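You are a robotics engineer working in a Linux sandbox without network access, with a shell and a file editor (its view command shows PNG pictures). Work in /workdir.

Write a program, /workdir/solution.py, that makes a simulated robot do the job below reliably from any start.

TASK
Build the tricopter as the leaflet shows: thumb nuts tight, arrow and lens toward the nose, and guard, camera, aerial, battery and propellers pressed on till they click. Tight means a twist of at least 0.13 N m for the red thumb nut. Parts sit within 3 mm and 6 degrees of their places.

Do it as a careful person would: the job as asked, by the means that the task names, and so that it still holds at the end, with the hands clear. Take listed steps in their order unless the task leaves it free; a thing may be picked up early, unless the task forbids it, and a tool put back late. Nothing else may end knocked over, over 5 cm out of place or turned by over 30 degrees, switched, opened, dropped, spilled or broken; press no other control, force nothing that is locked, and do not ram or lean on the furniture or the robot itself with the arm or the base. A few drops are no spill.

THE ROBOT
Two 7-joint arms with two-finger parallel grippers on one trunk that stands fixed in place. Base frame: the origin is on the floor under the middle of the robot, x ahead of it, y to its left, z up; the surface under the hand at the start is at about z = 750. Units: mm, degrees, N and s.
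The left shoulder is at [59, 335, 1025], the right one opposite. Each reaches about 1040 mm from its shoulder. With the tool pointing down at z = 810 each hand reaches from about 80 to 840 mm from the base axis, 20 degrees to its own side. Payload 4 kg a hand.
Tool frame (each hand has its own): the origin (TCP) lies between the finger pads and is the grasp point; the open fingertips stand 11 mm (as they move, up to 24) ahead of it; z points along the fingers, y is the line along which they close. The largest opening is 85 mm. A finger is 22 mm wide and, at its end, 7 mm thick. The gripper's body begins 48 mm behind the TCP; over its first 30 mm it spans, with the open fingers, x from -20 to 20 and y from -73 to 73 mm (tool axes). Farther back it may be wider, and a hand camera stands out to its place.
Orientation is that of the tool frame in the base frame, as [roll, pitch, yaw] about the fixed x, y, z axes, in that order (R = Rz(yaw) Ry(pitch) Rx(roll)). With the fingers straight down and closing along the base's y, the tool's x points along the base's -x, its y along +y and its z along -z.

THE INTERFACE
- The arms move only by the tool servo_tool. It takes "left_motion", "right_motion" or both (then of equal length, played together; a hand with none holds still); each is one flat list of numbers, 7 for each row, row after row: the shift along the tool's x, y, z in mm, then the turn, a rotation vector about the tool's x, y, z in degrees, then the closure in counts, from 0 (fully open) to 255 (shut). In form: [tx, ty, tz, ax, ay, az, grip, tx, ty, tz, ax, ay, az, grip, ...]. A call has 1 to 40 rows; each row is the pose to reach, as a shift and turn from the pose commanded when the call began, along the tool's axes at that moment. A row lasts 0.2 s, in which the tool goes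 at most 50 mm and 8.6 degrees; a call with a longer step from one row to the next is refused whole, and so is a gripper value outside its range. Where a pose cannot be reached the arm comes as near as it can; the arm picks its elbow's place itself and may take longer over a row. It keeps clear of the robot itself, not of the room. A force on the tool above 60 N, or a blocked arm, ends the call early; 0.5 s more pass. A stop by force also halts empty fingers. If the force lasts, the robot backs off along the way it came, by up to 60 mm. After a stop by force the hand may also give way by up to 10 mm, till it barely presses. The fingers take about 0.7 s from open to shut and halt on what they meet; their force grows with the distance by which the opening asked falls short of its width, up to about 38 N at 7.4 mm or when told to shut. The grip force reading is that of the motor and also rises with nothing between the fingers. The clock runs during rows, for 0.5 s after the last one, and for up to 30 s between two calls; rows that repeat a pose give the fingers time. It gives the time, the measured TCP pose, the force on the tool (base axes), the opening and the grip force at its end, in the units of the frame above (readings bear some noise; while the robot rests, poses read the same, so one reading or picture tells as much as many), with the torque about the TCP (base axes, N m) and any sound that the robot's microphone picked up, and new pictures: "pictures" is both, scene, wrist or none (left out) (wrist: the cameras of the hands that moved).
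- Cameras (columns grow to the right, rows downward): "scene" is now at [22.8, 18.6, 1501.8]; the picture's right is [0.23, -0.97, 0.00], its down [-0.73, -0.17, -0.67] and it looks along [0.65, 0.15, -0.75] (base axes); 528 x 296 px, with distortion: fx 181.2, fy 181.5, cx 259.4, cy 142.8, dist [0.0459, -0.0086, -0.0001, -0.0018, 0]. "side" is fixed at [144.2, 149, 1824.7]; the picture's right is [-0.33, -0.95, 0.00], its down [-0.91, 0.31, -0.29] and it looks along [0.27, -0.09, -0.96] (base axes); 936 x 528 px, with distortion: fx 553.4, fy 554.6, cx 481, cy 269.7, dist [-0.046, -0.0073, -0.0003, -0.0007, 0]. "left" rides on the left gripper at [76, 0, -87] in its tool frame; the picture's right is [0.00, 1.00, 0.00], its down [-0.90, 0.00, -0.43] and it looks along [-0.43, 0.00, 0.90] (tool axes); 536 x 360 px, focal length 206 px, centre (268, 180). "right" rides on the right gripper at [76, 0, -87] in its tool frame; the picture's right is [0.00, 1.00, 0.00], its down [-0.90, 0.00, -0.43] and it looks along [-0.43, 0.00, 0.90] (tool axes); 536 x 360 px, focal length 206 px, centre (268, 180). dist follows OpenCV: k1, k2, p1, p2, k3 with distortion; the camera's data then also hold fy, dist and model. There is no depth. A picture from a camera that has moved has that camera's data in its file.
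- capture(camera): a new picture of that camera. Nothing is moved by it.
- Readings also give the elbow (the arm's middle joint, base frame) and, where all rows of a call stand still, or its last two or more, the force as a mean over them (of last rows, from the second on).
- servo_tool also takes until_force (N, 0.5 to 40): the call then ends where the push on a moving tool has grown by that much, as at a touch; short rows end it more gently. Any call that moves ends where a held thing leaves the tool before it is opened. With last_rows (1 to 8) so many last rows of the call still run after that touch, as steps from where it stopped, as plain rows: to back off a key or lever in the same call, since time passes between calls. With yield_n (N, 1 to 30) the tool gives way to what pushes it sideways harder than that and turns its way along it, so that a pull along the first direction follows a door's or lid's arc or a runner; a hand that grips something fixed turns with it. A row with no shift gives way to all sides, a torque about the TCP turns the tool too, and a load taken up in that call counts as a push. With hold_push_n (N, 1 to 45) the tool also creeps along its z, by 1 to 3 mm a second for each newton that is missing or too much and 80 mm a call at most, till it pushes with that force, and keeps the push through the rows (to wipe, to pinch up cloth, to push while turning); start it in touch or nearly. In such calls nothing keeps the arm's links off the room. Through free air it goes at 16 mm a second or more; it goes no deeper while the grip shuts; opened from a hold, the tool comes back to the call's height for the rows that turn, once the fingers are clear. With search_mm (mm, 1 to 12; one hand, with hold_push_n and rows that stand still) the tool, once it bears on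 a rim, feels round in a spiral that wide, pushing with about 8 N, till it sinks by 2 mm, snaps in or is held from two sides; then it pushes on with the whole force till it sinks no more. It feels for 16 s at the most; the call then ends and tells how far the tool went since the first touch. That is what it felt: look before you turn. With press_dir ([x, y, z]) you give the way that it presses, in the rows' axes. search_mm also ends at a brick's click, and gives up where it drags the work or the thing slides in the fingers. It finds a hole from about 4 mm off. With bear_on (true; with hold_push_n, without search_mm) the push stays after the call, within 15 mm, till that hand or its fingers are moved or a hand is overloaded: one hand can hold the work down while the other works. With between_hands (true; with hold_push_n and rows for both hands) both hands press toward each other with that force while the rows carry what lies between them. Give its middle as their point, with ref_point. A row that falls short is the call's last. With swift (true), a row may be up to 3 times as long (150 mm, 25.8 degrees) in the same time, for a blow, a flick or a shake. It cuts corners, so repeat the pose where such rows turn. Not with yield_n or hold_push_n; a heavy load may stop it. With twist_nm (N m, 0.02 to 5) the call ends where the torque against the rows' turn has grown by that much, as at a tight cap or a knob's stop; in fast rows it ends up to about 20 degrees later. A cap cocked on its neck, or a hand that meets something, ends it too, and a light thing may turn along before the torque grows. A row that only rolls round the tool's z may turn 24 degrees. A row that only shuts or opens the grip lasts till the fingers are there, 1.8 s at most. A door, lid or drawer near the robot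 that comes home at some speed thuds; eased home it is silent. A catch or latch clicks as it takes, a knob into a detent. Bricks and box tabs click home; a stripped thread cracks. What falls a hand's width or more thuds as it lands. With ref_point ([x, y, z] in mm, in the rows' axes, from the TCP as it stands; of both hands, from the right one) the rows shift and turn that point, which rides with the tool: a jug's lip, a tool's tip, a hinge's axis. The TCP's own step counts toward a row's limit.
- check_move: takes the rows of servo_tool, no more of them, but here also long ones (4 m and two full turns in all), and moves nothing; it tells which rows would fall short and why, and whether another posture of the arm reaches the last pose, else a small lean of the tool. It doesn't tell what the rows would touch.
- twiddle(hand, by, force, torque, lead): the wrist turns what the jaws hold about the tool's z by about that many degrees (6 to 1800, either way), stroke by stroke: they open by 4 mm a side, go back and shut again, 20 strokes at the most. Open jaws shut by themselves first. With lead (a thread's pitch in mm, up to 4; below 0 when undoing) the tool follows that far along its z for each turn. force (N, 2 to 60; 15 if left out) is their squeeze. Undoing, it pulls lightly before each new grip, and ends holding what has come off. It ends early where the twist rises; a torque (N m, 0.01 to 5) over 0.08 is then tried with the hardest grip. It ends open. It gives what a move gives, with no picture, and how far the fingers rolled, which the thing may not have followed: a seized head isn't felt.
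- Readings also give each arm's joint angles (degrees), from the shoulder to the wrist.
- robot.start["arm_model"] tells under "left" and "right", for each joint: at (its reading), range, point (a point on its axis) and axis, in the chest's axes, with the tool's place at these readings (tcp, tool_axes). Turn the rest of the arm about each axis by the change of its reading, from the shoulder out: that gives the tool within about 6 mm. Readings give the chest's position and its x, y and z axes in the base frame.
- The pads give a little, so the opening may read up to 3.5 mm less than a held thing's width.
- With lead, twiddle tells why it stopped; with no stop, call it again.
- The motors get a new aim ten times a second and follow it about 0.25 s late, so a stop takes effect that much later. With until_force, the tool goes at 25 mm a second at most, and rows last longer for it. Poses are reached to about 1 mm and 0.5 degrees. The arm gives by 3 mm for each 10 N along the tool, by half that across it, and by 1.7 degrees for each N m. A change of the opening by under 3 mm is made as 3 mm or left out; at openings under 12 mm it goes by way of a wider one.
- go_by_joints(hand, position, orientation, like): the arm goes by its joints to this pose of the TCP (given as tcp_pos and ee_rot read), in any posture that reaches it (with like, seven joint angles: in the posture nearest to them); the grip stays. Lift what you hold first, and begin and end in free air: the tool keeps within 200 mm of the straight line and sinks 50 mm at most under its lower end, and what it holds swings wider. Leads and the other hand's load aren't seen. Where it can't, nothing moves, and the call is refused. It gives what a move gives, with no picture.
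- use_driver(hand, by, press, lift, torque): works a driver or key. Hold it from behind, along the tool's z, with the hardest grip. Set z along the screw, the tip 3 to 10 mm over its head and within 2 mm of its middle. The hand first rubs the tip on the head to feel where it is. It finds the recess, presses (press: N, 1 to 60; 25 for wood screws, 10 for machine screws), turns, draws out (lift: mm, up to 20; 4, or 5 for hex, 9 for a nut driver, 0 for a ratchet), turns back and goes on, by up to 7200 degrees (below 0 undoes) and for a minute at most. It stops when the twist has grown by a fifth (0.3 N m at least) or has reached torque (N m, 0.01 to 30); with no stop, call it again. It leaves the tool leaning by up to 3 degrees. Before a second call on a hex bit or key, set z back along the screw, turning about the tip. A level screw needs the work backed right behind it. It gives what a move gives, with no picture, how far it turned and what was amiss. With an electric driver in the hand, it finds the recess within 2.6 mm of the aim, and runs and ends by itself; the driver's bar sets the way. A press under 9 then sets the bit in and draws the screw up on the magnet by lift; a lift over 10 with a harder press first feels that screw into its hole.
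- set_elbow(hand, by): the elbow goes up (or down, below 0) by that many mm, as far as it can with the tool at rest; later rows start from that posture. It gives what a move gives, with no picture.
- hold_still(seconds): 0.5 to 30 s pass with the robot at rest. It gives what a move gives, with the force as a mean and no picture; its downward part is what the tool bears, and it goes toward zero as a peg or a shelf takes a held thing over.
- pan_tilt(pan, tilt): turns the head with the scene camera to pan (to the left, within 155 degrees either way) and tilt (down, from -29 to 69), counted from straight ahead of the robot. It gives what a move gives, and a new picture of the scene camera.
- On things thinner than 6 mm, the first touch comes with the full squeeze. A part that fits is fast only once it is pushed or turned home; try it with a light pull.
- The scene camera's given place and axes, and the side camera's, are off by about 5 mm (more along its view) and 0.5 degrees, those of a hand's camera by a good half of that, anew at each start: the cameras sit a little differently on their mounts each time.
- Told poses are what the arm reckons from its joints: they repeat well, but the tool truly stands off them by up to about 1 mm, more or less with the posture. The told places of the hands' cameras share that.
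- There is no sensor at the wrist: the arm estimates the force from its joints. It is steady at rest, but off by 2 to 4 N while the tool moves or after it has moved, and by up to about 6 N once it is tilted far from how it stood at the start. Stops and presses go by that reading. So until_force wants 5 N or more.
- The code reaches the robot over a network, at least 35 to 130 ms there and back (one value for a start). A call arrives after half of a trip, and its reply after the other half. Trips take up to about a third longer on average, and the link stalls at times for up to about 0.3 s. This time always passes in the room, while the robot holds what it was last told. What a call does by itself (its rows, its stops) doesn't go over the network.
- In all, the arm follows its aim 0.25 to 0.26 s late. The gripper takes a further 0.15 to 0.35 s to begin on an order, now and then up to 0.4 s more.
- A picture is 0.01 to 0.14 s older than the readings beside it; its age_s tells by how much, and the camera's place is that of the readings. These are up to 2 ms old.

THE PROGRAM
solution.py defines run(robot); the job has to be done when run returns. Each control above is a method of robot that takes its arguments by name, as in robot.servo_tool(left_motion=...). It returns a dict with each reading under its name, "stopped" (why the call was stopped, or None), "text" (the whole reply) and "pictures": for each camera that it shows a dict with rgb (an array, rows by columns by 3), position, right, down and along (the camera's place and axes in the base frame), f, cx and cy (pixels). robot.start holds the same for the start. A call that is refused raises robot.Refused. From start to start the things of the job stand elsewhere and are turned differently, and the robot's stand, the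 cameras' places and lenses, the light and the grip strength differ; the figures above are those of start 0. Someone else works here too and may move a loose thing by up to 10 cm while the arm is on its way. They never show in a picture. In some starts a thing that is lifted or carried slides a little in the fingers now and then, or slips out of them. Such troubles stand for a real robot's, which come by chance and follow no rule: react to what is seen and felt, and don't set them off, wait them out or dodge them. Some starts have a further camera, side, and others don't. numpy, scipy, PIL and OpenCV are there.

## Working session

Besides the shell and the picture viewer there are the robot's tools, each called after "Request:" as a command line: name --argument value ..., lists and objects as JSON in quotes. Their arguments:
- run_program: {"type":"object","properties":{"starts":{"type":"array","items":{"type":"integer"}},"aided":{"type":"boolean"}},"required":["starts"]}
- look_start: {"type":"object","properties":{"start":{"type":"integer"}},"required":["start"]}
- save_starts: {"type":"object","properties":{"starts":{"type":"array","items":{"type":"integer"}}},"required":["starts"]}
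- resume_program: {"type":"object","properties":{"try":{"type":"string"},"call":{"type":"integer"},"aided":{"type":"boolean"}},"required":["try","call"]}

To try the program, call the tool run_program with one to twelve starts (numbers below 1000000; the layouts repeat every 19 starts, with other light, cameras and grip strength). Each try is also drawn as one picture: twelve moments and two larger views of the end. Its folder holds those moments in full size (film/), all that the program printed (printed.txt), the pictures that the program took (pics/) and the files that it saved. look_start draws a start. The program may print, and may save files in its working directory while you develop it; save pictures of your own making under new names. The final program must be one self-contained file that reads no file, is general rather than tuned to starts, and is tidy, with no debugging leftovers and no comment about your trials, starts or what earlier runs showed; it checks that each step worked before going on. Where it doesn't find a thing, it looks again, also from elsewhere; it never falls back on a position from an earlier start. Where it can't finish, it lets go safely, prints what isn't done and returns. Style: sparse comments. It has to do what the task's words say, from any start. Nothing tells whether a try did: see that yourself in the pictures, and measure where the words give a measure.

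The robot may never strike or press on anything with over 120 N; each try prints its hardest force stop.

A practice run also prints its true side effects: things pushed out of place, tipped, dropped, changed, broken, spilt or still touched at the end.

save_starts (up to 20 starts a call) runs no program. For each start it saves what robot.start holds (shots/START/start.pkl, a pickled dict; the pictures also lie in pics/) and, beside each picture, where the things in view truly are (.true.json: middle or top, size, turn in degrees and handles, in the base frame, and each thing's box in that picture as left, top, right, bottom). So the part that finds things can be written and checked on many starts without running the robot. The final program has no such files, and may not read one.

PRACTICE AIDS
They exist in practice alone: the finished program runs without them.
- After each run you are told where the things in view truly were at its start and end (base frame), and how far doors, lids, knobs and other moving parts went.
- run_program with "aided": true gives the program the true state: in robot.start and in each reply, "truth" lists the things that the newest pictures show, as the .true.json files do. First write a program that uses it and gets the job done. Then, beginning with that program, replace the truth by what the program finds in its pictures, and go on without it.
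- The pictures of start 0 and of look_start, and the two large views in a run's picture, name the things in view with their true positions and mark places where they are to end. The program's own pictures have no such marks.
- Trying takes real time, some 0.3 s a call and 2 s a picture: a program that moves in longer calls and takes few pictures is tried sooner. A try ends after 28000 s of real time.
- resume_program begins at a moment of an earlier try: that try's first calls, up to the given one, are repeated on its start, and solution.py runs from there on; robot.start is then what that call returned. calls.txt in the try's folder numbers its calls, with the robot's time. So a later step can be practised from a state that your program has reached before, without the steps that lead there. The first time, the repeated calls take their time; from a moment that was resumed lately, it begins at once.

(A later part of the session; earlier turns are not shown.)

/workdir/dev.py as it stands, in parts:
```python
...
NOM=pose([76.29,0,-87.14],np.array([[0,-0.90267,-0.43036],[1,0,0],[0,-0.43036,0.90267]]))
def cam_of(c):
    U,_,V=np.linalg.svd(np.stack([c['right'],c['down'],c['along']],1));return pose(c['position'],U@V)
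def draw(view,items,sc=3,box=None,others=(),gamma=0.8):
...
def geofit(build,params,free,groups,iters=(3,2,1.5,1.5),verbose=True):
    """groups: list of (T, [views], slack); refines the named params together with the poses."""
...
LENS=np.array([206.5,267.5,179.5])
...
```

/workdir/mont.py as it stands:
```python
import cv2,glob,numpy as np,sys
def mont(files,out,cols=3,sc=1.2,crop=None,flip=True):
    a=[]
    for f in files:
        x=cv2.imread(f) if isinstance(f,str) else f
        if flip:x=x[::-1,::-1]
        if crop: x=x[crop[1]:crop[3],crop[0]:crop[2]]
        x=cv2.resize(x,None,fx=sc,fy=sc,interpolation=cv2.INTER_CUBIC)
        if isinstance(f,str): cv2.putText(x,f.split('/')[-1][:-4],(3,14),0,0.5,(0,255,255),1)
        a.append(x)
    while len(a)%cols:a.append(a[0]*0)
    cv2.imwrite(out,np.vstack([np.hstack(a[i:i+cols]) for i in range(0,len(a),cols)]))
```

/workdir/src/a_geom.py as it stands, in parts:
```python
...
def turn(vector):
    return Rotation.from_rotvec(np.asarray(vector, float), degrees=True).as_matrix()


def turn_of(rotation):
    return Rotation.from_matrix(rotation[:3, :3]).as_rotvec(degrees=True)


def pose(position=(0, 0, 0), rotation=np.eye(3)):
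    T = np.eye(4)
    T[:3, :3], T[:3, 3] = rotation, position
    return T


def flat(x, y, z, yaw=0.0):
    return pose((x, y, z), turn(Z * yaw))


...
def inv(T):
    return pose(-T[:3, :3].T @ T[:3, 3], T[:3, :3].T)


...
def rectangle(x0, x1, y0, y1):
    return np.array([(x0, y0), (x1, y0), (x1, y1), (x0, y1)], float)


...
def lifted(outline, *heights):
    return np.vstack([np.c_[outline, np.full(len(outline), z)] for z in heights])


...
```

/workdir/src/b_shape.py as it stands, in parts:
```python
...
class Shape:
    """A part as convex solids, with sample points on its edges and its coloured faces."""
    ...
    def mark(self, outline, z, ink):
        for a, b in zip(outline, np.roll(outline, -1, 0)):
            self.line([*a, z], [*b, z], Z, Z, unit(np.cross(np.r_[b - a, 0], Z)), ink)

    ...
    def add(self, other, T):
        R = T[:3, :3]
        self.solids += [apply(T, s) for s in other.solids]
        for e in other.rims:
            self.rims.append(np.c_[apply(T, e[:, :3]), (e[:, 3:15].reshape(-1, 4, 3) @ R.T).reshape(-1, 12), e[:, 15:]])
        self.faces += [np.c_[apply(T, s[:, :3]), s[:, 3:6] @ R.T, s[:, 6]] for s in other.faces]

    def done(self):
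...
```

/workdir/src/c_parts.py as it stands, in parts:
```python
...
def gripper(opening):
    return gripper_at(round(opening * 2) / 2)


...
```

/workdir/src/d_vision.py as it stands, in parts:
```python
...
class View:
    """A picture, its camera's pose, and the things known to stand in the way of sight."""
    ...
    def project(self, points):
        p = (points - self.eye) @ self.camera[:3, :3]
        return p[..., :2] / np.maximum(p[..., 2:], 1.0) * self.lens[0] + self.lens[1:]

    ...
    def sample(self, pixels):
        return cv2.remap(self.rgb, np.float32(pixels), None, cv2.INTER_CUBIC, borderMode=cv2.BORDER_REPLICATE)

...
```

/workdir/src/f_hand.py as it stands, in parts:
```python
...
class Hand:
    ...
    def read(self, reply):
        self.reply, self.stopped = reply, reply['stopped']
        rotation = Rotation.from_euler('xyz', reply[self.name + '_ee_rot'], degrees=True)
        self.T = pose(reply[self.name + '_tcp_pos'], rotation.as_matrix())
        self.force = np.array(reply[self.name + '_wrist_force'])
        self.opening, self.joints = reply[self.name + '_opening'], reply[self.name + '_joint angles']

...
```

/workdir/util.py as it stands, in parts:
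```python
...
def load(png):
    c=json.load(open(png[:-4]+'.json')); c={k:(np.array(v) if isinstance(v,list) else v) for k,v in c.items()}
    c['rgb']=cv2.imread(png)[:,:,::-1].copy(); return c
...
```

View /tmp/a.png

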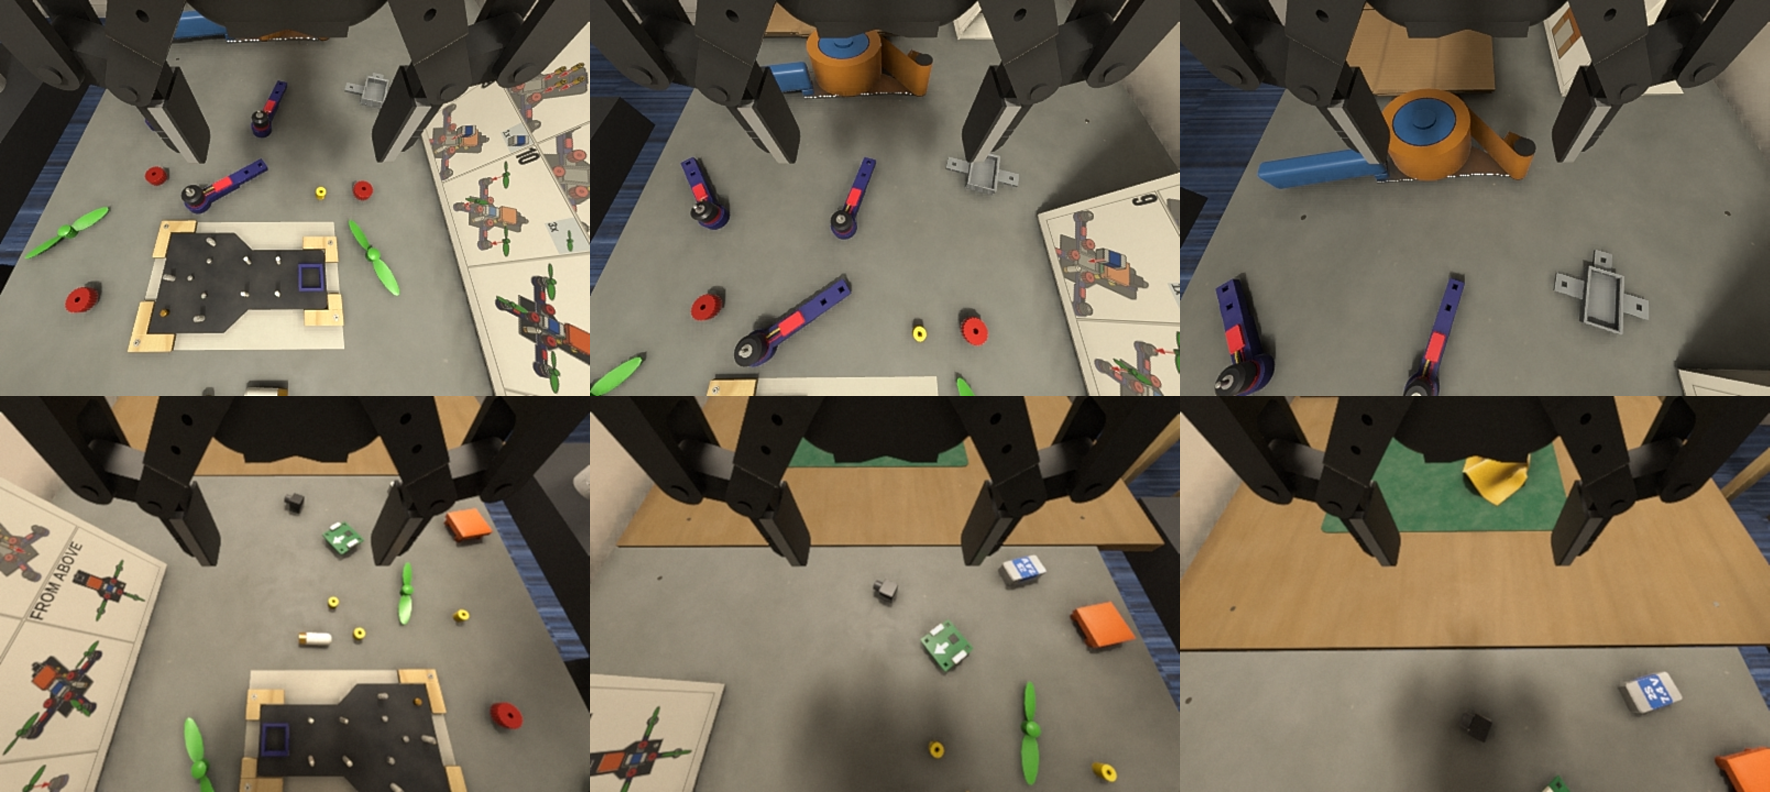

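Request:
run_program --starts '[10,11,12,13,14,15,16,17,18]'

```text
start 10: the program ran to its end; ended at 19 s after 9 calls; force stops 0; side effects: none; picture: runs/006_start10/film.png
truly, at the start (base frame, mm): motor arm middle [358.0, 211.0, 768.0], turned 35.0 degrees; motor arm middle [344.0, 20.0, 768.0], turned 100.0 degrees; motor arm middle [503.0, 184.0, 768.0], turned -149.0 degrees; clamp plate middle [646.0, 278.0, 756.0], turned 177.0 degrees; damper sleeve middle [341.0, -227.0, 756.0], turned -4.0 degrees; damper sleeve middle [384.0, -175.0, 756.0], turned 90.0 degrees; damper sleeve middle [329.0, -151.0, 756.0], turned 103.0 degrees; damper sleeve middle [659.0, 103.0, 756.0], turned -135.0 degrees; flight board middle [622.0, -162.0, 764.0], turned -116.0 degrees; red thumb nut middle [458.0, 282.0, 757.0], turned 67.0 degrees; red thumb nut middle [700.0, 104.0, 757.0], turned 6.0 degrees; red thumb nut middle [367.0, -100.0, 757.0], turned -12.0 degrees; board guard middle [674.0, 23.0, 760.0], turned -106.0 degrees; small camera middle [477.0, -259.0, 760.0], turned 72.0 degrees; flight battery middle [451.0, -164.0, 759.0], turned 151.0 degrees; stub aerial middle [506.0, -152.0, 756.0], turned 85.0 degrees
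truly, at the end (base frame, mm): motor arm middle [358.0, 211.0, 768.0], turned 35.0 degrees; motor arm middle [344.0, 20.0, 768.0], turned 100.0 degrees; motor arm middle [503.0, 184.0, 768.0], turned -149.0 degrees; clamp plate middle [646.0, 278.0, 756.0], turned 177.0 degrees; damper sleeve middle [341.0, -227.0, 756.0], turned -4.0 degrees; damper sleeve middle [384.0, -175.0, 756.0], turned 90.0 degrees; damper sleeve middle [329.0, -151.0, 756.0], turned 103.0 degrees; damper sleeve middle [659.0, 103.0, 756.0], turned -135.0 degrees; flight board middle [622.0, -162.0, 764.0], turned -116.0 degrees; red thumb nut middle [458.0, 282.0, 757.0], turned 67.0 degrees; red thumb nut middle [700.0, 104.0, 757.0], turned 6.0 degrees; red thumb nut middle [367.0, -100.0, 757.0], turned -12.0 degrees; board guard middle [674.0, 23.0, 760.0], turned -106.0 degrees; small camera middle [477.0, -259.0, 760.0], turned 72.0 degrees; flight battery middle [451.0, -164.0, 759.0], turned 151.0 degrees; stub aerial middle [506.0, -152.0, 756.0], turned 85.0 degrees

start 11: the program ran to its end; ended at 20 s after 9 calls; force stops 0; side effects: none; picture: runs/006_start11/film.png
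truly, at the start (base frame, mm): motor arm middle [380.0, 244.0, 768.0], turned 83.0 degrees; motor arm middle [464.0, 227.0, 768.0], turned 82.0 degrees; motor arm middle [523.0, 345.0, 768.0], turned 96.0 degrees; clamp plate middle [651.0, 372.0, 756.0], turned 56.0 degrees; damper sleeve middle [656.0, -154.0, 756.0], turned -52.0 degrees; damper sleeve middle [566.0, -43.0, 756.0], turned 10.0 degrees; damper sleeve middle [751.0, -239.0, 756.0], turned 19.0 degrees; damper sleeve middle [598.0, -47.0, 756.0], turned 154.0 degrees; flight board middle [764.0, -105.0, 764.0], turned -81.0 degrees; red thumb nut middle [421.0, 339.0, 757.0], turned 79.0 degrees; red thumb nut middle [734.0, 45.0, 757.0], turned 19.0 degrees; red thumb nut middle [605.0, 162.0, 757.0], turned 108.0 degrees; board guard middle [535.0, -240.0, 760.0], turned 104.0 degrees; small camera middle [705.0, -228.0, 760.0], turned -54.0 degrees; flight battery middle [663.0, -75.0, 759.0], turned 0.0 degrees; stub aerial middle [686.0, -8.0, 756.0], turned 151.0 degrees
truly, at the end (base frame, mm): motor arm middle [380.0, 244.0, 768.0], turned 83.0 degrees; motor arm middle [464.0, 227.0, 768.0], turned 82.0 degrees; motor arm middle [523.0, 345.0, 768.0], turned 96.0 degrees; clamp plate middle [651.0, 372.0, 756.0], turned 56.0 degrees; damper sleeve middle [656.0, -154.0, 756.0], turned -52.0 degrees; damper sleeve middle [566.0, -43.0, 756.0], turned 10.0 degrees; damper sleeve middle [751.0, -239.0, 756.0], turned 19.0 degrees; damper sleeve middle [598.0, -47.0, 756.0], turned 154.0 degrees; flight board middle [764.0, -105.0, 764.0], turned -81.0 degrees; red thumb nut middle [421.0, 339.0, 757.0], turned 79.0 degrees; red thumb nut middle [734.0, 45.0, 757.0], turned 19.0 degrees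; red thumb nut middle [605.0, 162.0, 757.0], turned 108.0 degrees; board guard middle [535.0, -240.0, 760.0], turned 104.0 degrees; small camera middle [705.0, -228.0, 760.0], turned -54.0 degrees; flight battery middle [663.0, -75.0, 759.0], turned 0.0 degrees; stub aerial middle [686.0, -8.0, 756.0], turned 151.0 degrees

start 12: the program ran to its end; ended at 19 s after 9 calls; force stops 0; side effects: none; picture: runs/006_start12/film.png
truly, at the start (base frame, mm): motor arm middle [380.0, 254.0, 768.0], turned 77.0 degrees; motor arm middle [579.0, 212.0, 768.0], turned -88.0 degrees; motor arm middle [670.0, 172.0, 768.0], turned 116.0 degrees; clamp plate middle [491.0, 191.0, 756.0], turned 98.0 degrees; damper sleeve middle [625.0, -135.0, 756.0], turned 158.0 degrees; damper sleeve middle [609.0, 103.0, 756.0], turned -2.0 degrees; damper sleeve middle [427.0, -58.0, 756.0], turned 37.0 degrees; damper sleeve middle [460.0, 75.0, 756.0], turned 3.0 degrees; flight board middle [572.0, -181.0, 764.0], turned -123.0 degrees; red thumb nut middle [544.0, 306.0, 757.0], turned -121.0 degrees; red thumb nut middle [672.0, 260.0, 757.0], turned 84.0 degrees; red thumb nut middle [455.0, 294.0, 757.0], turned -17.0 degrees; board guard middle [588.0, -297.0, 760.0], turned 62.0 degrees; small camera middle [702.0, -60.0, 760.0], turned -4.0 degrees; flight battery middle [476.0, -247.0, 759.0], turned 85.0 degrees; stub aerial middle [612.0, -63.0, 756.0], turned 55.0 degrees
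truly, at the end (base frame, mm): motor arm middle [380.0, 254.0, 768.0], turned 77.0 degrees; motor arm middle [579.0, 212.0, 768.0], turned -88.0 degrees; motor arm middle [670.0, 172.0, 768.0], turned 116.0 degrees; clamp plate middle [491.0, 191.0, 756.0], turned 98.0 degrees; damper sleeve middle [625.0, -135.0, 756.0], turned 158.0 degrees; damper sleeve middle [609.0, 103.0, 756.0], turned -2.0 degrees; damper sleeve middle [427.0, -58.0, 756.0], turned 37.0 degrees; damper sleeve middle [460.0, 75.0, 756.0], turned 3.0 degrees; flight board middle [572.0, -181.0, 764.0], turned -123.0 degrees; red thumb nut middle [544.0, 306.0, 757.0], turned -121.0 degrees; red thumb nut middle [672.0, 260.0, 757.0], turned 84.0 degrees; red thumb nut middle [455.0, 294.0, 757.0], turned -17.0 degrees; board guard middle [588.0, -297.0, 760.0], turned 62.0 degrees; small camera middle [702.0, -60.0, 760.0], turned -4.0 degrees; flight battery middle [476.0, -247.0, 759.0], turned 85.0 degrees; stub aerial middle [612.0, -63.0, 756.0], turned 55.0 degrees

start 13: the program ran to its end; ended at 20 s after 9 calls; force stops 0; side effects: none; picture: runs/006_start13/film.png
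truly, at the start (base frame, mm): motor arm middle [421.0, 263.0, 768.0], turned -171.0 degrees; motor arm middle [497.0, 410.0, 768.0], turned -67.0 degrees; motor arm middle [582.0, 273.0, 768.0], turned -88.0 degrees; clamp plate middle [718.0, 388.0, 756.0], turned -156.0 degrees; damper sleeve middle [713.0, 271.0, 756.0], turned 83.0 degrees; damper sleeve middle [442.0, -201.0, 756.0], turned -118.0 degrees; damper sleeve middle [657.0, 296.0, 756.0], turned 26.0 degrees; damper sleeve middle [503.0, 32.0, 756.0], turned 96.0 degrees; flight board middle [741.0, -1.0, 764.0], turned -54.0 degrees; red thumb nut middle [764.0, 293.0, 757.0], turned 3.0 degrees; red thumb nut middle [629.0, 378.0, 757.0], turned 128.0 degrees; red thumb nut middle [521.0, 226.0, 757.0], turned -180.0 degrees; board guard middle [636.0, -206.0, 760.0], turned -68.0 degrees; small camera middle [386.0, -210.0, 760.0], turned 118.0 degrees; flight battery middle [582.0, 9.0, 759.0], turned -162.0 degrees; stub aerial middle [457.0, -40.0, 756.0], turned -47.0 degrees
truly, at the end (base frame, mm): motor arm middle [421.0, 263.0, 768.0], turned -171.0 degrees; motor arm middle [497.0, 410.0, 768.0], turned -67.0 degrees; motor arm middle [582.0, 273.0, 768.0], turned -88.0 degrees; clamp plate middle [718.0, 388.0, 756.0], turned -156.0 degrees; damper sleeve middle [713.0, 271.0, 756.0], turned 83.0 degrees; damper sleeve middle [442.0, -201.0, 756.0], turned -118.0 degrees; damper sleeve middle [657.0, 296.0, 756.0], turned 26.0 degrees; damper sleeve middle [503.0, 32.0, 756.0], turned 96.0 degrees; flight board middle [741.0, -1.0, 764.0], turned -54.0 degrees; red thumb nut middle [764.0, 293.0, 757.0], turned 3.0 degrees; red thumb nut middle [629.0, 378.0, 757.0], turned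 128.0 degrees; red thumb nut middle [521.0, 226.0, 757.0], turned -180.0 degrees; board guard middle [636.0, -206.0, 760.0], turned -68.0 degrees; small camera middle [386.0, -210.0, 760.0], turned 118.0 degrees; flight battery middle [582.0, 9.0, 759.0], turned -162.0 degrees; stub aerial middle [457.0, -40.0, 756.0], turned -47.0 degrees

start 14: the program ran to its end; ended at 26 s after 10 calls; force stops 0; side effects: none; picture: runs/006_start14/film.png
truly, at the start (base frame, mm): motor arm middle [571.0, 104.0, 768.0], turned -17.0 degrees; motor arm middle [471.0, 14.0, 768.0], turned -176.0 degrees; motor arm middle [455.0, 235.0, 768.0], turned -22.0 degrees; clamp plate middle [611.0, 213.0, 756.0], turned 176.0 degrees; damper sleeve middle [565.0, 37.0, 756.0], turned 142.0 degrees; damper sleeve middle [746.0, -106.0, 756.0], turned 147.0 degrees; damper sleeve middle [694.0, 90.0, 756.0], turned -114.0 degrees; damper sleeve middle [786.0, -306.0, 756.0], turned 86.0 degrees; flight board middle [672.0, -215.0, 764.0], turned -91.0 degrees; red thumb nut middle [614.0, -172.0, 757.0], turned -155.0 degrees; red thumb nut middle [762.0, 221.0, 757.0], turned 122.0 degrees; red thumb nut middle [424.0, 122.0, 757.0], turned 158.0 degrees; board guard middle [617.0, -393.0, 760.0], turned 121.0 degrees; small camera middle [453.0, -153.0, 760.0], turned 17.0 degrees; flight battery middle [731.0, 16.0, 759.0], turned -10.0 degrees; stub aerial middle [506.0, -159.0, 756.0], turned -64.0 degrees
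truly, at the end (base frame, mm): motor arm middle [571.0, 104.0, 768.0], turned -17.0 degrees; motor arm middle [471.0, 14.0, 768.0], turned -176.0 degrees; motor arm middle [455.0, 235.0, 768.0], turned -22.0 degrees; clamp plate middle [611.0, 213.0, 756.0], turned 176.0 degrees; damper sleeve middle [565.0, 37.0, 756.0], turned 142.0 degrees; damper sleeve middle [746.0, -106.0, 756.0], turned 147.0 degrees; damper sleeve middle [694.0, 90.0, 756.0], turned -114.0 degrees; damper sleeve middle [786.0, -306.0, 756.0], turned 86.0 degrees; flight board middle [672.0, -215.0, 764.0], turned -91.0 degrees; red thumb nut middle [614.0, -172.0, 757.0], turned -155.0 degrees; red thumb nut middle [762.0, 221.0, 757.0], turned 122.0 degrees; red thumb nut middle [424.0, 122.0, 757.0], turned 158.0 degrees; board guard middle [617.0, -393.0, 760.0], turned 121.0 degrees; small camera middle [453.0, -153.0, 760.0], turned 17.0 degrees; flight battery middle [731.0, 16.0, 759.0], turned -10.0 degrees; stub aerial middle [506.0, -159.0, 756.0], turned -64.0 degrees

start 15: the program ran to its end; ended at 20 s after 9 calls; force stops 0; side effects: none; picture: runs/006_start15/film.png
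truly, at the start (base frame, mm): motor arm middle [453.0, 373.0, 768.0], turned -82.0 degrees; motor arm middle [515.0, 320.0, 768.0], turned -88.0 degrees; motor arm middle [582.0, 353.0, 768.0], turned -72.0 degrees; clamp plate middle [689.0, 218.0, 756.0], turned -108.0 degrees; damper sleeve middle [433.0, -71.0, 756.0], turned -129.0 degrees; damper sleeve middle [662.0, -75.0, 756.0], turned -130.0 degrees; damper sleeve middle [895.0, -195.0, 756.0], turned 158.0 degrees; damper sleeve middle [811.0, -230.0, 756.0], turned -165.0 degrees; flight board middle [749.0, -163.0, 764.0], turned -117.0 degrees; red thumb nut middle [767.0, 314.0, 757.0], turned -121.0 degrees; red thumb nut middle [663.0, 365.0, 757.0], turned -42.0 degrees; red thumb nut middle [769.0, 70.0, 757.0], turned 112.0 degrees; board guard middle [631.0, -190.0, 760.0], turned -105.0 degrees; small camera middle [741.0, -62.0, 760.0], turned -119.0 degrees; flight battery middle [494.0, -239.0, 759.0], turned -24.0 degrees; stub aerial middle [472.0, 49.0, 756.0], turned 52.0 degrees
truly, at the end (base frame, mm): motor arm middle [453.0, 373.0, 768.0], turned -82.0 degrees; motor arm middle [515.0, 320.0, 768.0], turned -88.0 degrees; motor arm middle [582.0, 353.0, 768.0], turned -72.0 degrees; clamp plate middle [689.0, 218.0, 756.0], turned -108.0 degrees; damper sleeve middle [433.0, -71.0, 756.0], turned -129.0 degrees; damper sleeve middle [662.0, -75.0, 756.0], turned -130.0 degrees; damper sleeve middle [895.0, -195.0, 756.0], turned 158.0 degrees; damper sleeve middle [811.0, -230.0, 756.0], turned -165.0 degrees; flight board middle [749.0, -163.0, 764.0], turned -117.0 degrees; red thumb nut middle [767.0, 314.0, 757.0], turned -121.0 degrees; red thumb nut middle [663.0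, 365.0, 757.0], turned -42.0 degrees; red thumb nut middle [769.0, 70.0, 757.0], turned 112.0 degrees; board guard middle [631.0, -190.0, 760.0], turned -105.0 degrees; small camera middle [741.0, -62.0, 760.0], turned -119.0 degrees; flight battery middle [494.0, -239.0, 759.0], turned -24.0 degrees; stub aerial middle [472.0, 49.0, 756.0], turned 52.0 degrees

start 16: the program ran to its end; ended at 19 s after 9 calls; force stops 0; side effects: none; picture: runs/006_start16/film.png
truly, at the start (base frame, mm): motor arm middle [330.0, 305.0, 768.0], turned -77.0 degrees; motor arm middle [351.0, 93.0, 768.0], turned 120.0 degrees; motor arm middle [629.0, 192.0, 768.0], turned -10.0 degrees; clamp plate middle [499.0, 206.0, 756.0], turned -30.0 degrees; damper sleeve middle [681.0, -76.0, 756.0], turned 157.0 degrees; damper sleeve middle [530.0, -60.0, 756.0], turned -52.0 degrees; damper sleeve middle [448.0, -60.0, 756.0], turned 116.0 degrees; damper sleeve middle [398.0, -220.0, 756.0], turned 77.0 degrees; flight board middle [585.0, -205.0, 764.0], turned -82.0 degrees; red thumb nut middle [331.0, 214.0, 757.0], turned 163.0 degrees; red thumb nut middle [623.0, -54.0, 757.0], turned 166.0 degrees; red thumb nut middle [584.0, 113.0, 757.0], turned 17.0 degrees; board guard middle [480.0, -256.0, 760.0], turned 13.0 degrees; small camera middle [655.0, -288.0, 760.0], turned -37.0 degrees; flight battery middle [624.0, -131.0, 759.0], turned -40.0 degrees; stub aerial middle [515.0, -107.0, 756.0], turned -167.0 degrees
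truly, at the end (base frame, mm): motor arm middle [330.0, 305.0, 768.0], turned -77.0 degrees; motor arm middle [351.0, 93.0, 768.0], turned 120.0 degrees; motor arm middle [629.0, 192.0, 768.0], turned -10.0 degrees; clamp plate middle [499.0, 206.0, 756.0], turned -30.0 degrees; damper sleeve middle [681.0, -76.0, 756.0], turned 157.0 degrees; damper sleeve middle [530.0, -60.0, 756.0], turned -52.0 degrees; damper sleeve middle [448.0, -60.0, 756.0], turned 116.0 degrees; damper sleeve middle [398.0, -220.0, 756.0], turned 77.0 degrees; flight board middle [585.0, -205.0, 764.0], turned -82.0 degrees; red thumb nut middle [331.0, 214.0, 757.0], turned 163.0 degrees; red thumb nut middle [623.0, -54.0, 757.0], turned 166.0 degrees; red thumb nut middle [584.0, 113.0, 757.0], turned 17.0 degrees; board guard middle [480.0, -256.0, 760.0], turned 13.0 degrees; small camera middle [655.0, -288.0, 760.0], turned -37.0 degrees; flight battery middle [624.0, -131.0, 759.0], turned -40.0 degrees; stub aerial middle [515.0, -107.0, 756.0], turned -167.0 degrees

start 17: the program ran to its end; ended at 20 s after 9 calls; force stops 0; side effects: none; picture: runs/006_start17/film.png
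truly, at the start (base frame, mm): motor arm middle [500.0, 298.0, 768.0], turned 177.0 degrees; motor arm middle [413.0, 104.0, 768.0], turned -96.0 degrees; motor arm middle [548.0, 179.0, 768.0], turned -144.0 degrees; clamp plate middle [669.0, 223.0, 756.0], turned -178.0 degrees; damper sleeve middle [736.0, 84.0, 756.0], turned 116.0 degrees; damper sleeve middle [634.0, 140.0, 756.0], turned 38.0 degrees; damper sleeve middle [692.0, -391.0, 756.0], turned -9.0 degrees; damper sleeve middle [428.0, -167.0, 756.0], turned -69.0 degrees; flight board middle [725.0, -232.0, 764.0], turned -122.0 degrees; red thumb nut middle [383.0, -110.0, 757.0], turned 171.0 degrees; red thumb nut middle [426.0, 203.0, 757.0], turned -54.0 degrees; red thumb nut middle [727.0, -161.0, 757.0], turned -22.0 degrees; board guard middle [639.0, -330.0, 760.0], turned -139.0 degrees; small camera middle [499.0, -153.0, 760.0], turned 139.0 degrees; flight battery middle [422.0, -243.0, 759.0], turned 154.0 degrees; stub aerial middle [731.0, -74.0, 756.0], turned -143.0 degrees
truly, at the end (base frame, mm): motor arm middle [500.0, 298.0, 768.0], turned 177.0 degrees; motor arm middle [413.0, 104.0, 768.0], turned -96.0 degrees; motor arm middle [548.0, 179.0, 768.0], turned -144.0 degrees; clamp plate middle [669.0, 223.0, 756.0], turned -178.0 degrees; damper sleeve middle [736.0, 84.0, 756.0], turned 116.0 degrees; damper sleeve middle [634.0, 140.0, 756.0], turned 38.0 degrees; damper sleeve middle [692.0, -391.0, 756.0], turned -9.0 degrees; damper sleeve middle [428.0, -167.0, 756.0], turned -69.0 degrees; flight board middle [725.0, -232.0, 764.0], turned -122.0 degrees; red thumb nut middle [383.0, -110.0, 757.0], turned 171.0 degrees; red thumb nut middle [426.0, 203.0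, 757.0], turned -54.0 degrees; red thumb nut middle [727.0, -161.0, 757.0], turned -22.0 degrees; board guard middle [639.0, -330.0, 760.0], turned -139.0 degrees; small camera middle [499.0, -153.0, 760.0], turned 139.0 degrees; flight battery middle [422.0, -243.0, 759.0], turned 154.0 degrees; stub aerial middle [731.0, -74.0, 756.0], turned -143.0 degrees

start 18: the program ran to its end; ended at 20 s after 9 calls; force stops 0; side effects: none; picture: runs/006_start18/film.png
truly, at the start (base frame, mm): motor arm middle [649.0, 64.0, 768.0], turned 1.0 degrees; motor arm middle [550.0, 214.0, 768.0], turned -7.0 degrees; motor arm middle [409.0, 81.0, 768.0], turned 158.0 degrees; clamp plate middle [755.0, 259.0, 756.0], turned -170.0 degrees; damper sleeve middle [657.0, 22.0, 756.0], turned 104.0 degrees; damper sleeve middle [561.0, 62.0, 756.0], turned -20.0 degrees; damper sleeve middle [595.0, -221.0, 756.0], turned 58.0 degrees; damper sleeve middle [598.0, -176.0, 756.0], turned -37.0 degrees; flight board middle [631.0, -274.0, 764.0], turned -84.0 degrees; red thumb nut middle [709.0, 151.0, 757.0], turned -173.0 degrees; red thumb nut middle [390.0, -94.0, 757.0], turned -85.0 degrees; red thumb nut middle [701.0, -63.0, 757.0], turned -164.0 degrees; board guard middle [418.0, -208.0, 760.0], turned -110.0 degrees; small camera middle [485.0, -210.0, 760.0], turned -129.0 degrees; flight battery middle [701.0, -266.0, 759.0], turned 147.0 degrees; stub aerial middle [374.0, -409.0, 756.0], turned -68.0 degrees
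truly, at the end (base frame, mm): motor arm middle [649.0, 64.0, 768.0], turned 1.0 degrees; motor arm middle [550.0, 214.0, 768.0], turned -7.0 degrees; motor arm middle [409.0, 81.0, 768.0], turned 158.0 degrees; clamp plate middle [755.0, 259.0, 756.0], turned -170.0 degrees; damper sleeve middle [657.0, 22.0, 756.0], turned 104.0 degrees; damper sleeve middle [561.0, 62.0, 756.0], turned -20.0 degrees; damper sleeve middle [595.0, -221.0, 756.0], turned 58.0 degrees; damper sleeve middle [598.0, -176.0, 756.0], turned -37.0 degrees; flight board middle [631.0, -274.0, 764.0], turned -84.0 degrees; red thumb nut middle [709.0, 151.0, 757.0], turned -173.0 degrees; red thumb nut middle [390.0, -94.0, 757.0], turned -85.0 degrees; red thumb nut middle [701.0, -63.0, 757.0], turned -164.0 degrees; board guard middle [418.0, -208.0, 760.0], turned -110.0 degrees; small camera middle [485.0, -210.0, 760.0], turned -129.0 degrees; flight battery middle [701.0, -266.0, 759.0], turned 147.0 degrees; stub aerial middle [374.0, -409.0, 756.0], turned -68.0 degrees
```

```bash
cd /workdir && cat >> dev.py <<'EOF'
def survey(st,calibrated=False):
    f=glob.glob(f'/workdir/runs/00[56]_start{st}/survey.pkl')[0];out=[]
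    for l in pickle.load(open(f,'rb')):
        c=cam_of(l['pic']);tool=c@inv(NOM)
        v=View(l['pic']['rgb'],c,LENS,[(gripper(85),tool,2.)]);v.hand=l['hand'];v.tool=tool;v.raw=l['pic']['rgb'];out.append(v)
    return out
def truth(st):
    out={}
    for f in glob.glob(f'/workdir/shots/{st}/pics/*.true.json'):
        d=json.load(open(f));d=d if isinstance(d,list) else d.get('things',d)
        for t in d: out[(t['name'],tuple(t['centre']))]=t
    return list(out.values())
EOF
cat > t2.py <<'EOF'
exec(open('dev.py').read())
ims=[]
for st in range(19):
    V=survey(st);xs=np.arange(1000,250,-2.5);ys=np.arange(560,-480,-2.5)
    P=np.stack([*np.meshgrid(xs,ys,indexing='ij'),np.full((len(xs),len(ys)),750.)],-1)
    im=np.zeros(P.shape,np.float32)
    for v,(a,b) in zip(V,((0,120),(120,270),(270,600),(-120,0),(-270,-120),(-600,-270))):
        m=(P[...,1]>=a)&(P[...,1]<b);im[m]=v.sample(v.project(P))[m]
    im=(np.clip(im/1.8,0,1)*255).astype(np.uint8)[:,:,::-1].copy();cv2.putText(im,str(st),(3,20),0,0.7,(0,255,255),2);ims.append(im)
mont(ims,'/tmp/a.png',4,1,flip=False)
print(truth(1)[0])
EOF
python t2.py
```

```text
{'name': 'motor arm', 'centre': [369.0, 281.0, 768.0], 'size': [108.0, 29.0, 37.0], 'yaw': -54.0, 'tilt': 0, 'foot_top_z': [750.0, 787.0], 'box': [288, 73, 344, 119]}
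```

View /tmp/a.png

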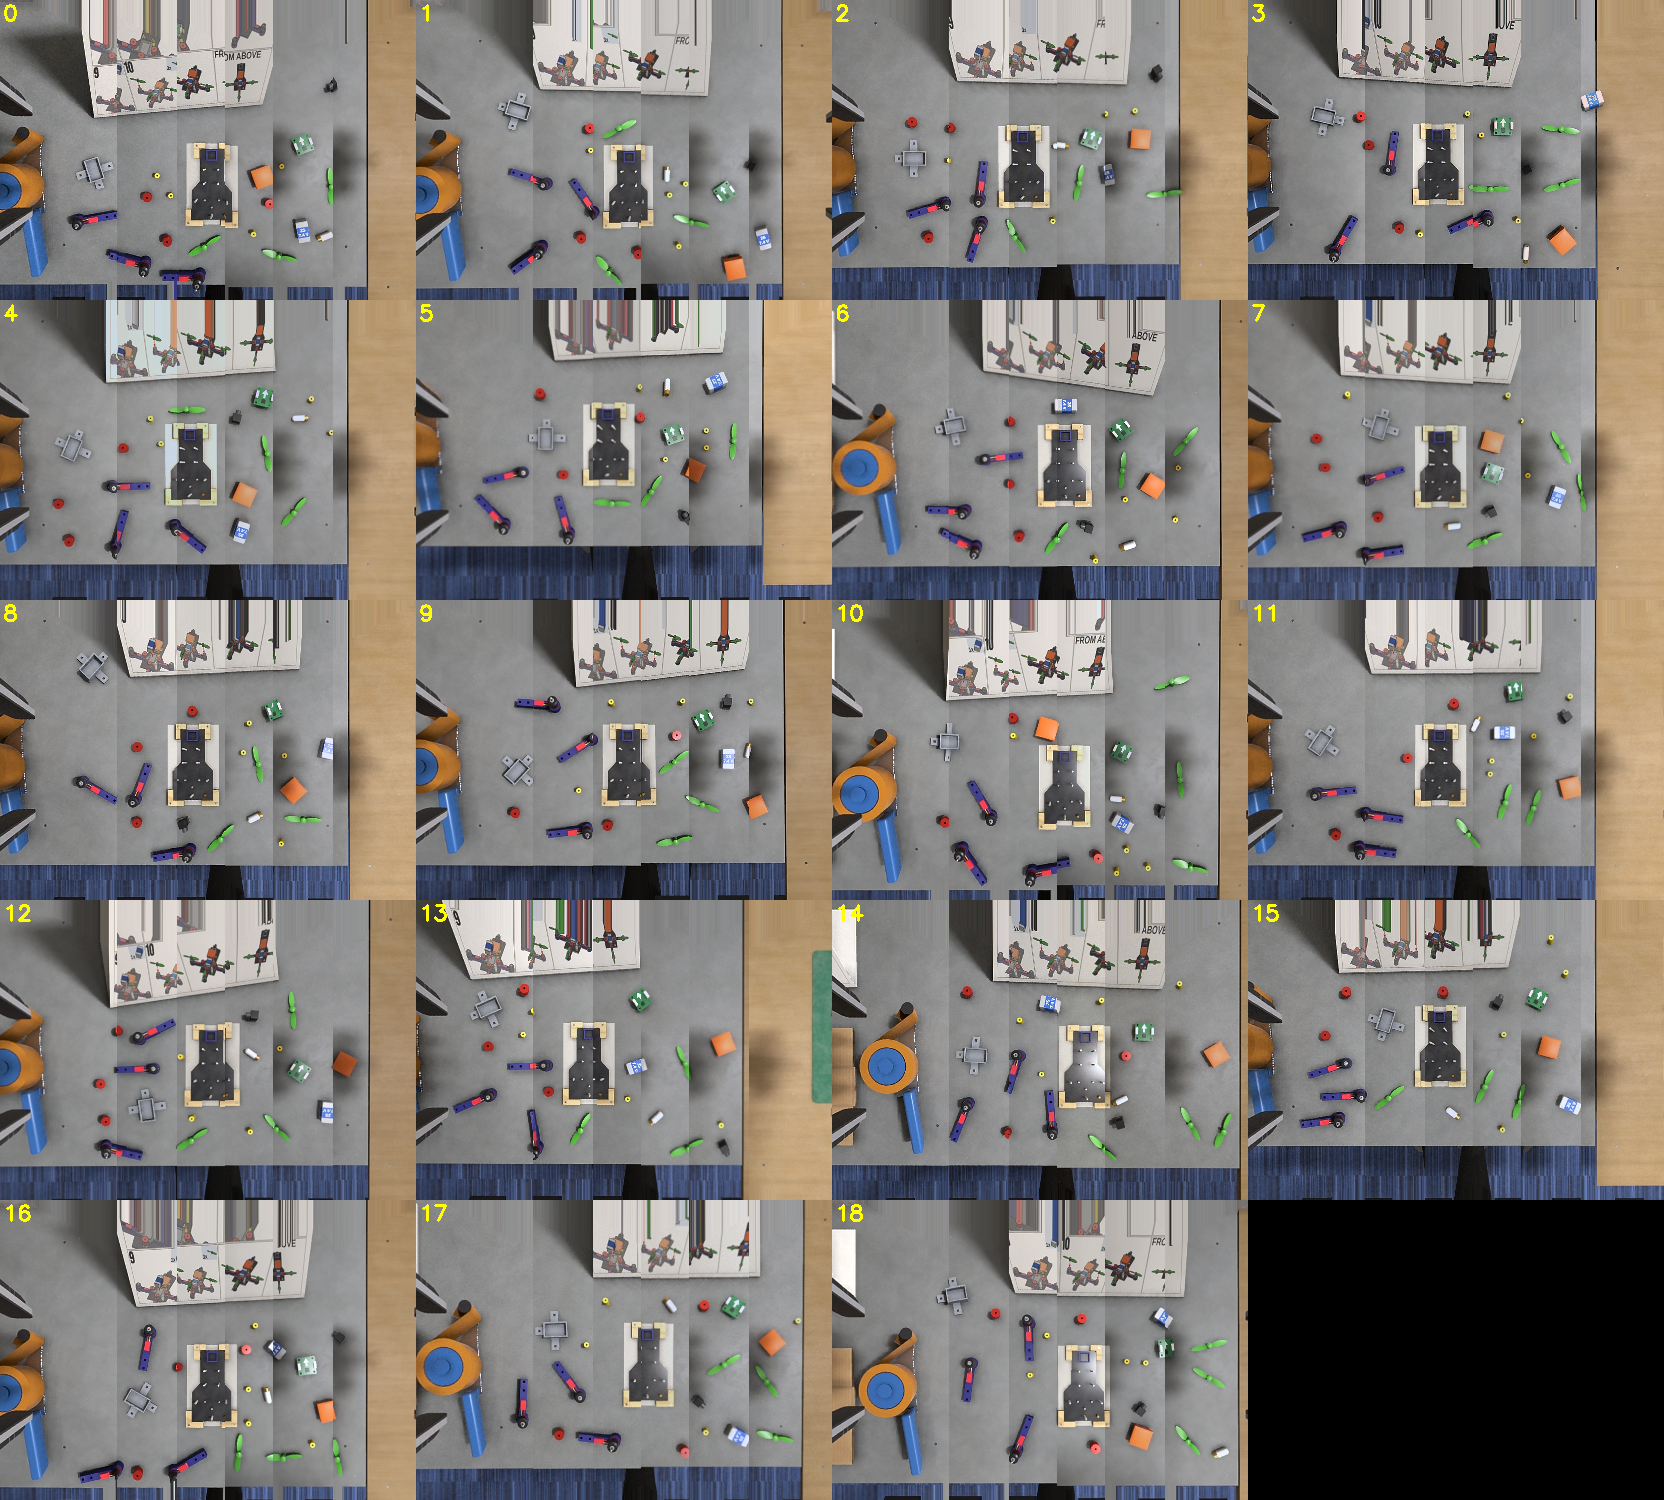

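```bash
cd /workdir && cat > t3.py <<'EOF'
exec(open('dev.py').read())
def leaf(w=212.,lean=26.,h=300.,b=8.,z0=2.):
    s,card=Shape(6.),Shape(6.)
    card.mark(rectangle(0,h,-w,w),0,'any');card.solids.append(lifted(rectangle(0,h,-w,w),-2,0))
    s.add(card,pose((0,0,z0),turn(Y*(lean-90))));return s.done()
V=survey(0);T=flat(726.5,111.5,750,4.95)
d=pickle.load(open('shots/0/start.pkl','rb'))
for h in('left','right'):
    c=cam_of(d['pictures'][h]);V.append(View(d['pictures'][h]['rgb'],c,LENS,[(gripper(85),c@inv(NOM),2.)]))
p=dict(w=214.,lean=26.,h=300.,b=8.,z0=2.)
p,Ts=geofit(leaf,p,['w','lean','h'],[(T,V,[10,10,.1,.01,2,3])],iters=(6,5,4,3,2,1.5))
print(Ts[0][:3,3],turn_of(Ts[0]))
s=leaf(**p)
ims=[draw(v,[(s,Ts[0])],2) for v in (V[0],V[1],V[3],V[6])]
mont(ims,'/tmp/a.png',2,0.8)
EOF
python t3.py
```

```text
w=211.11(0.12) lean=26.92(0.63) h=300.00(0.75) inl 0.75
[725.81 114.84 750.  ] [0.09 2.   5.44]
```

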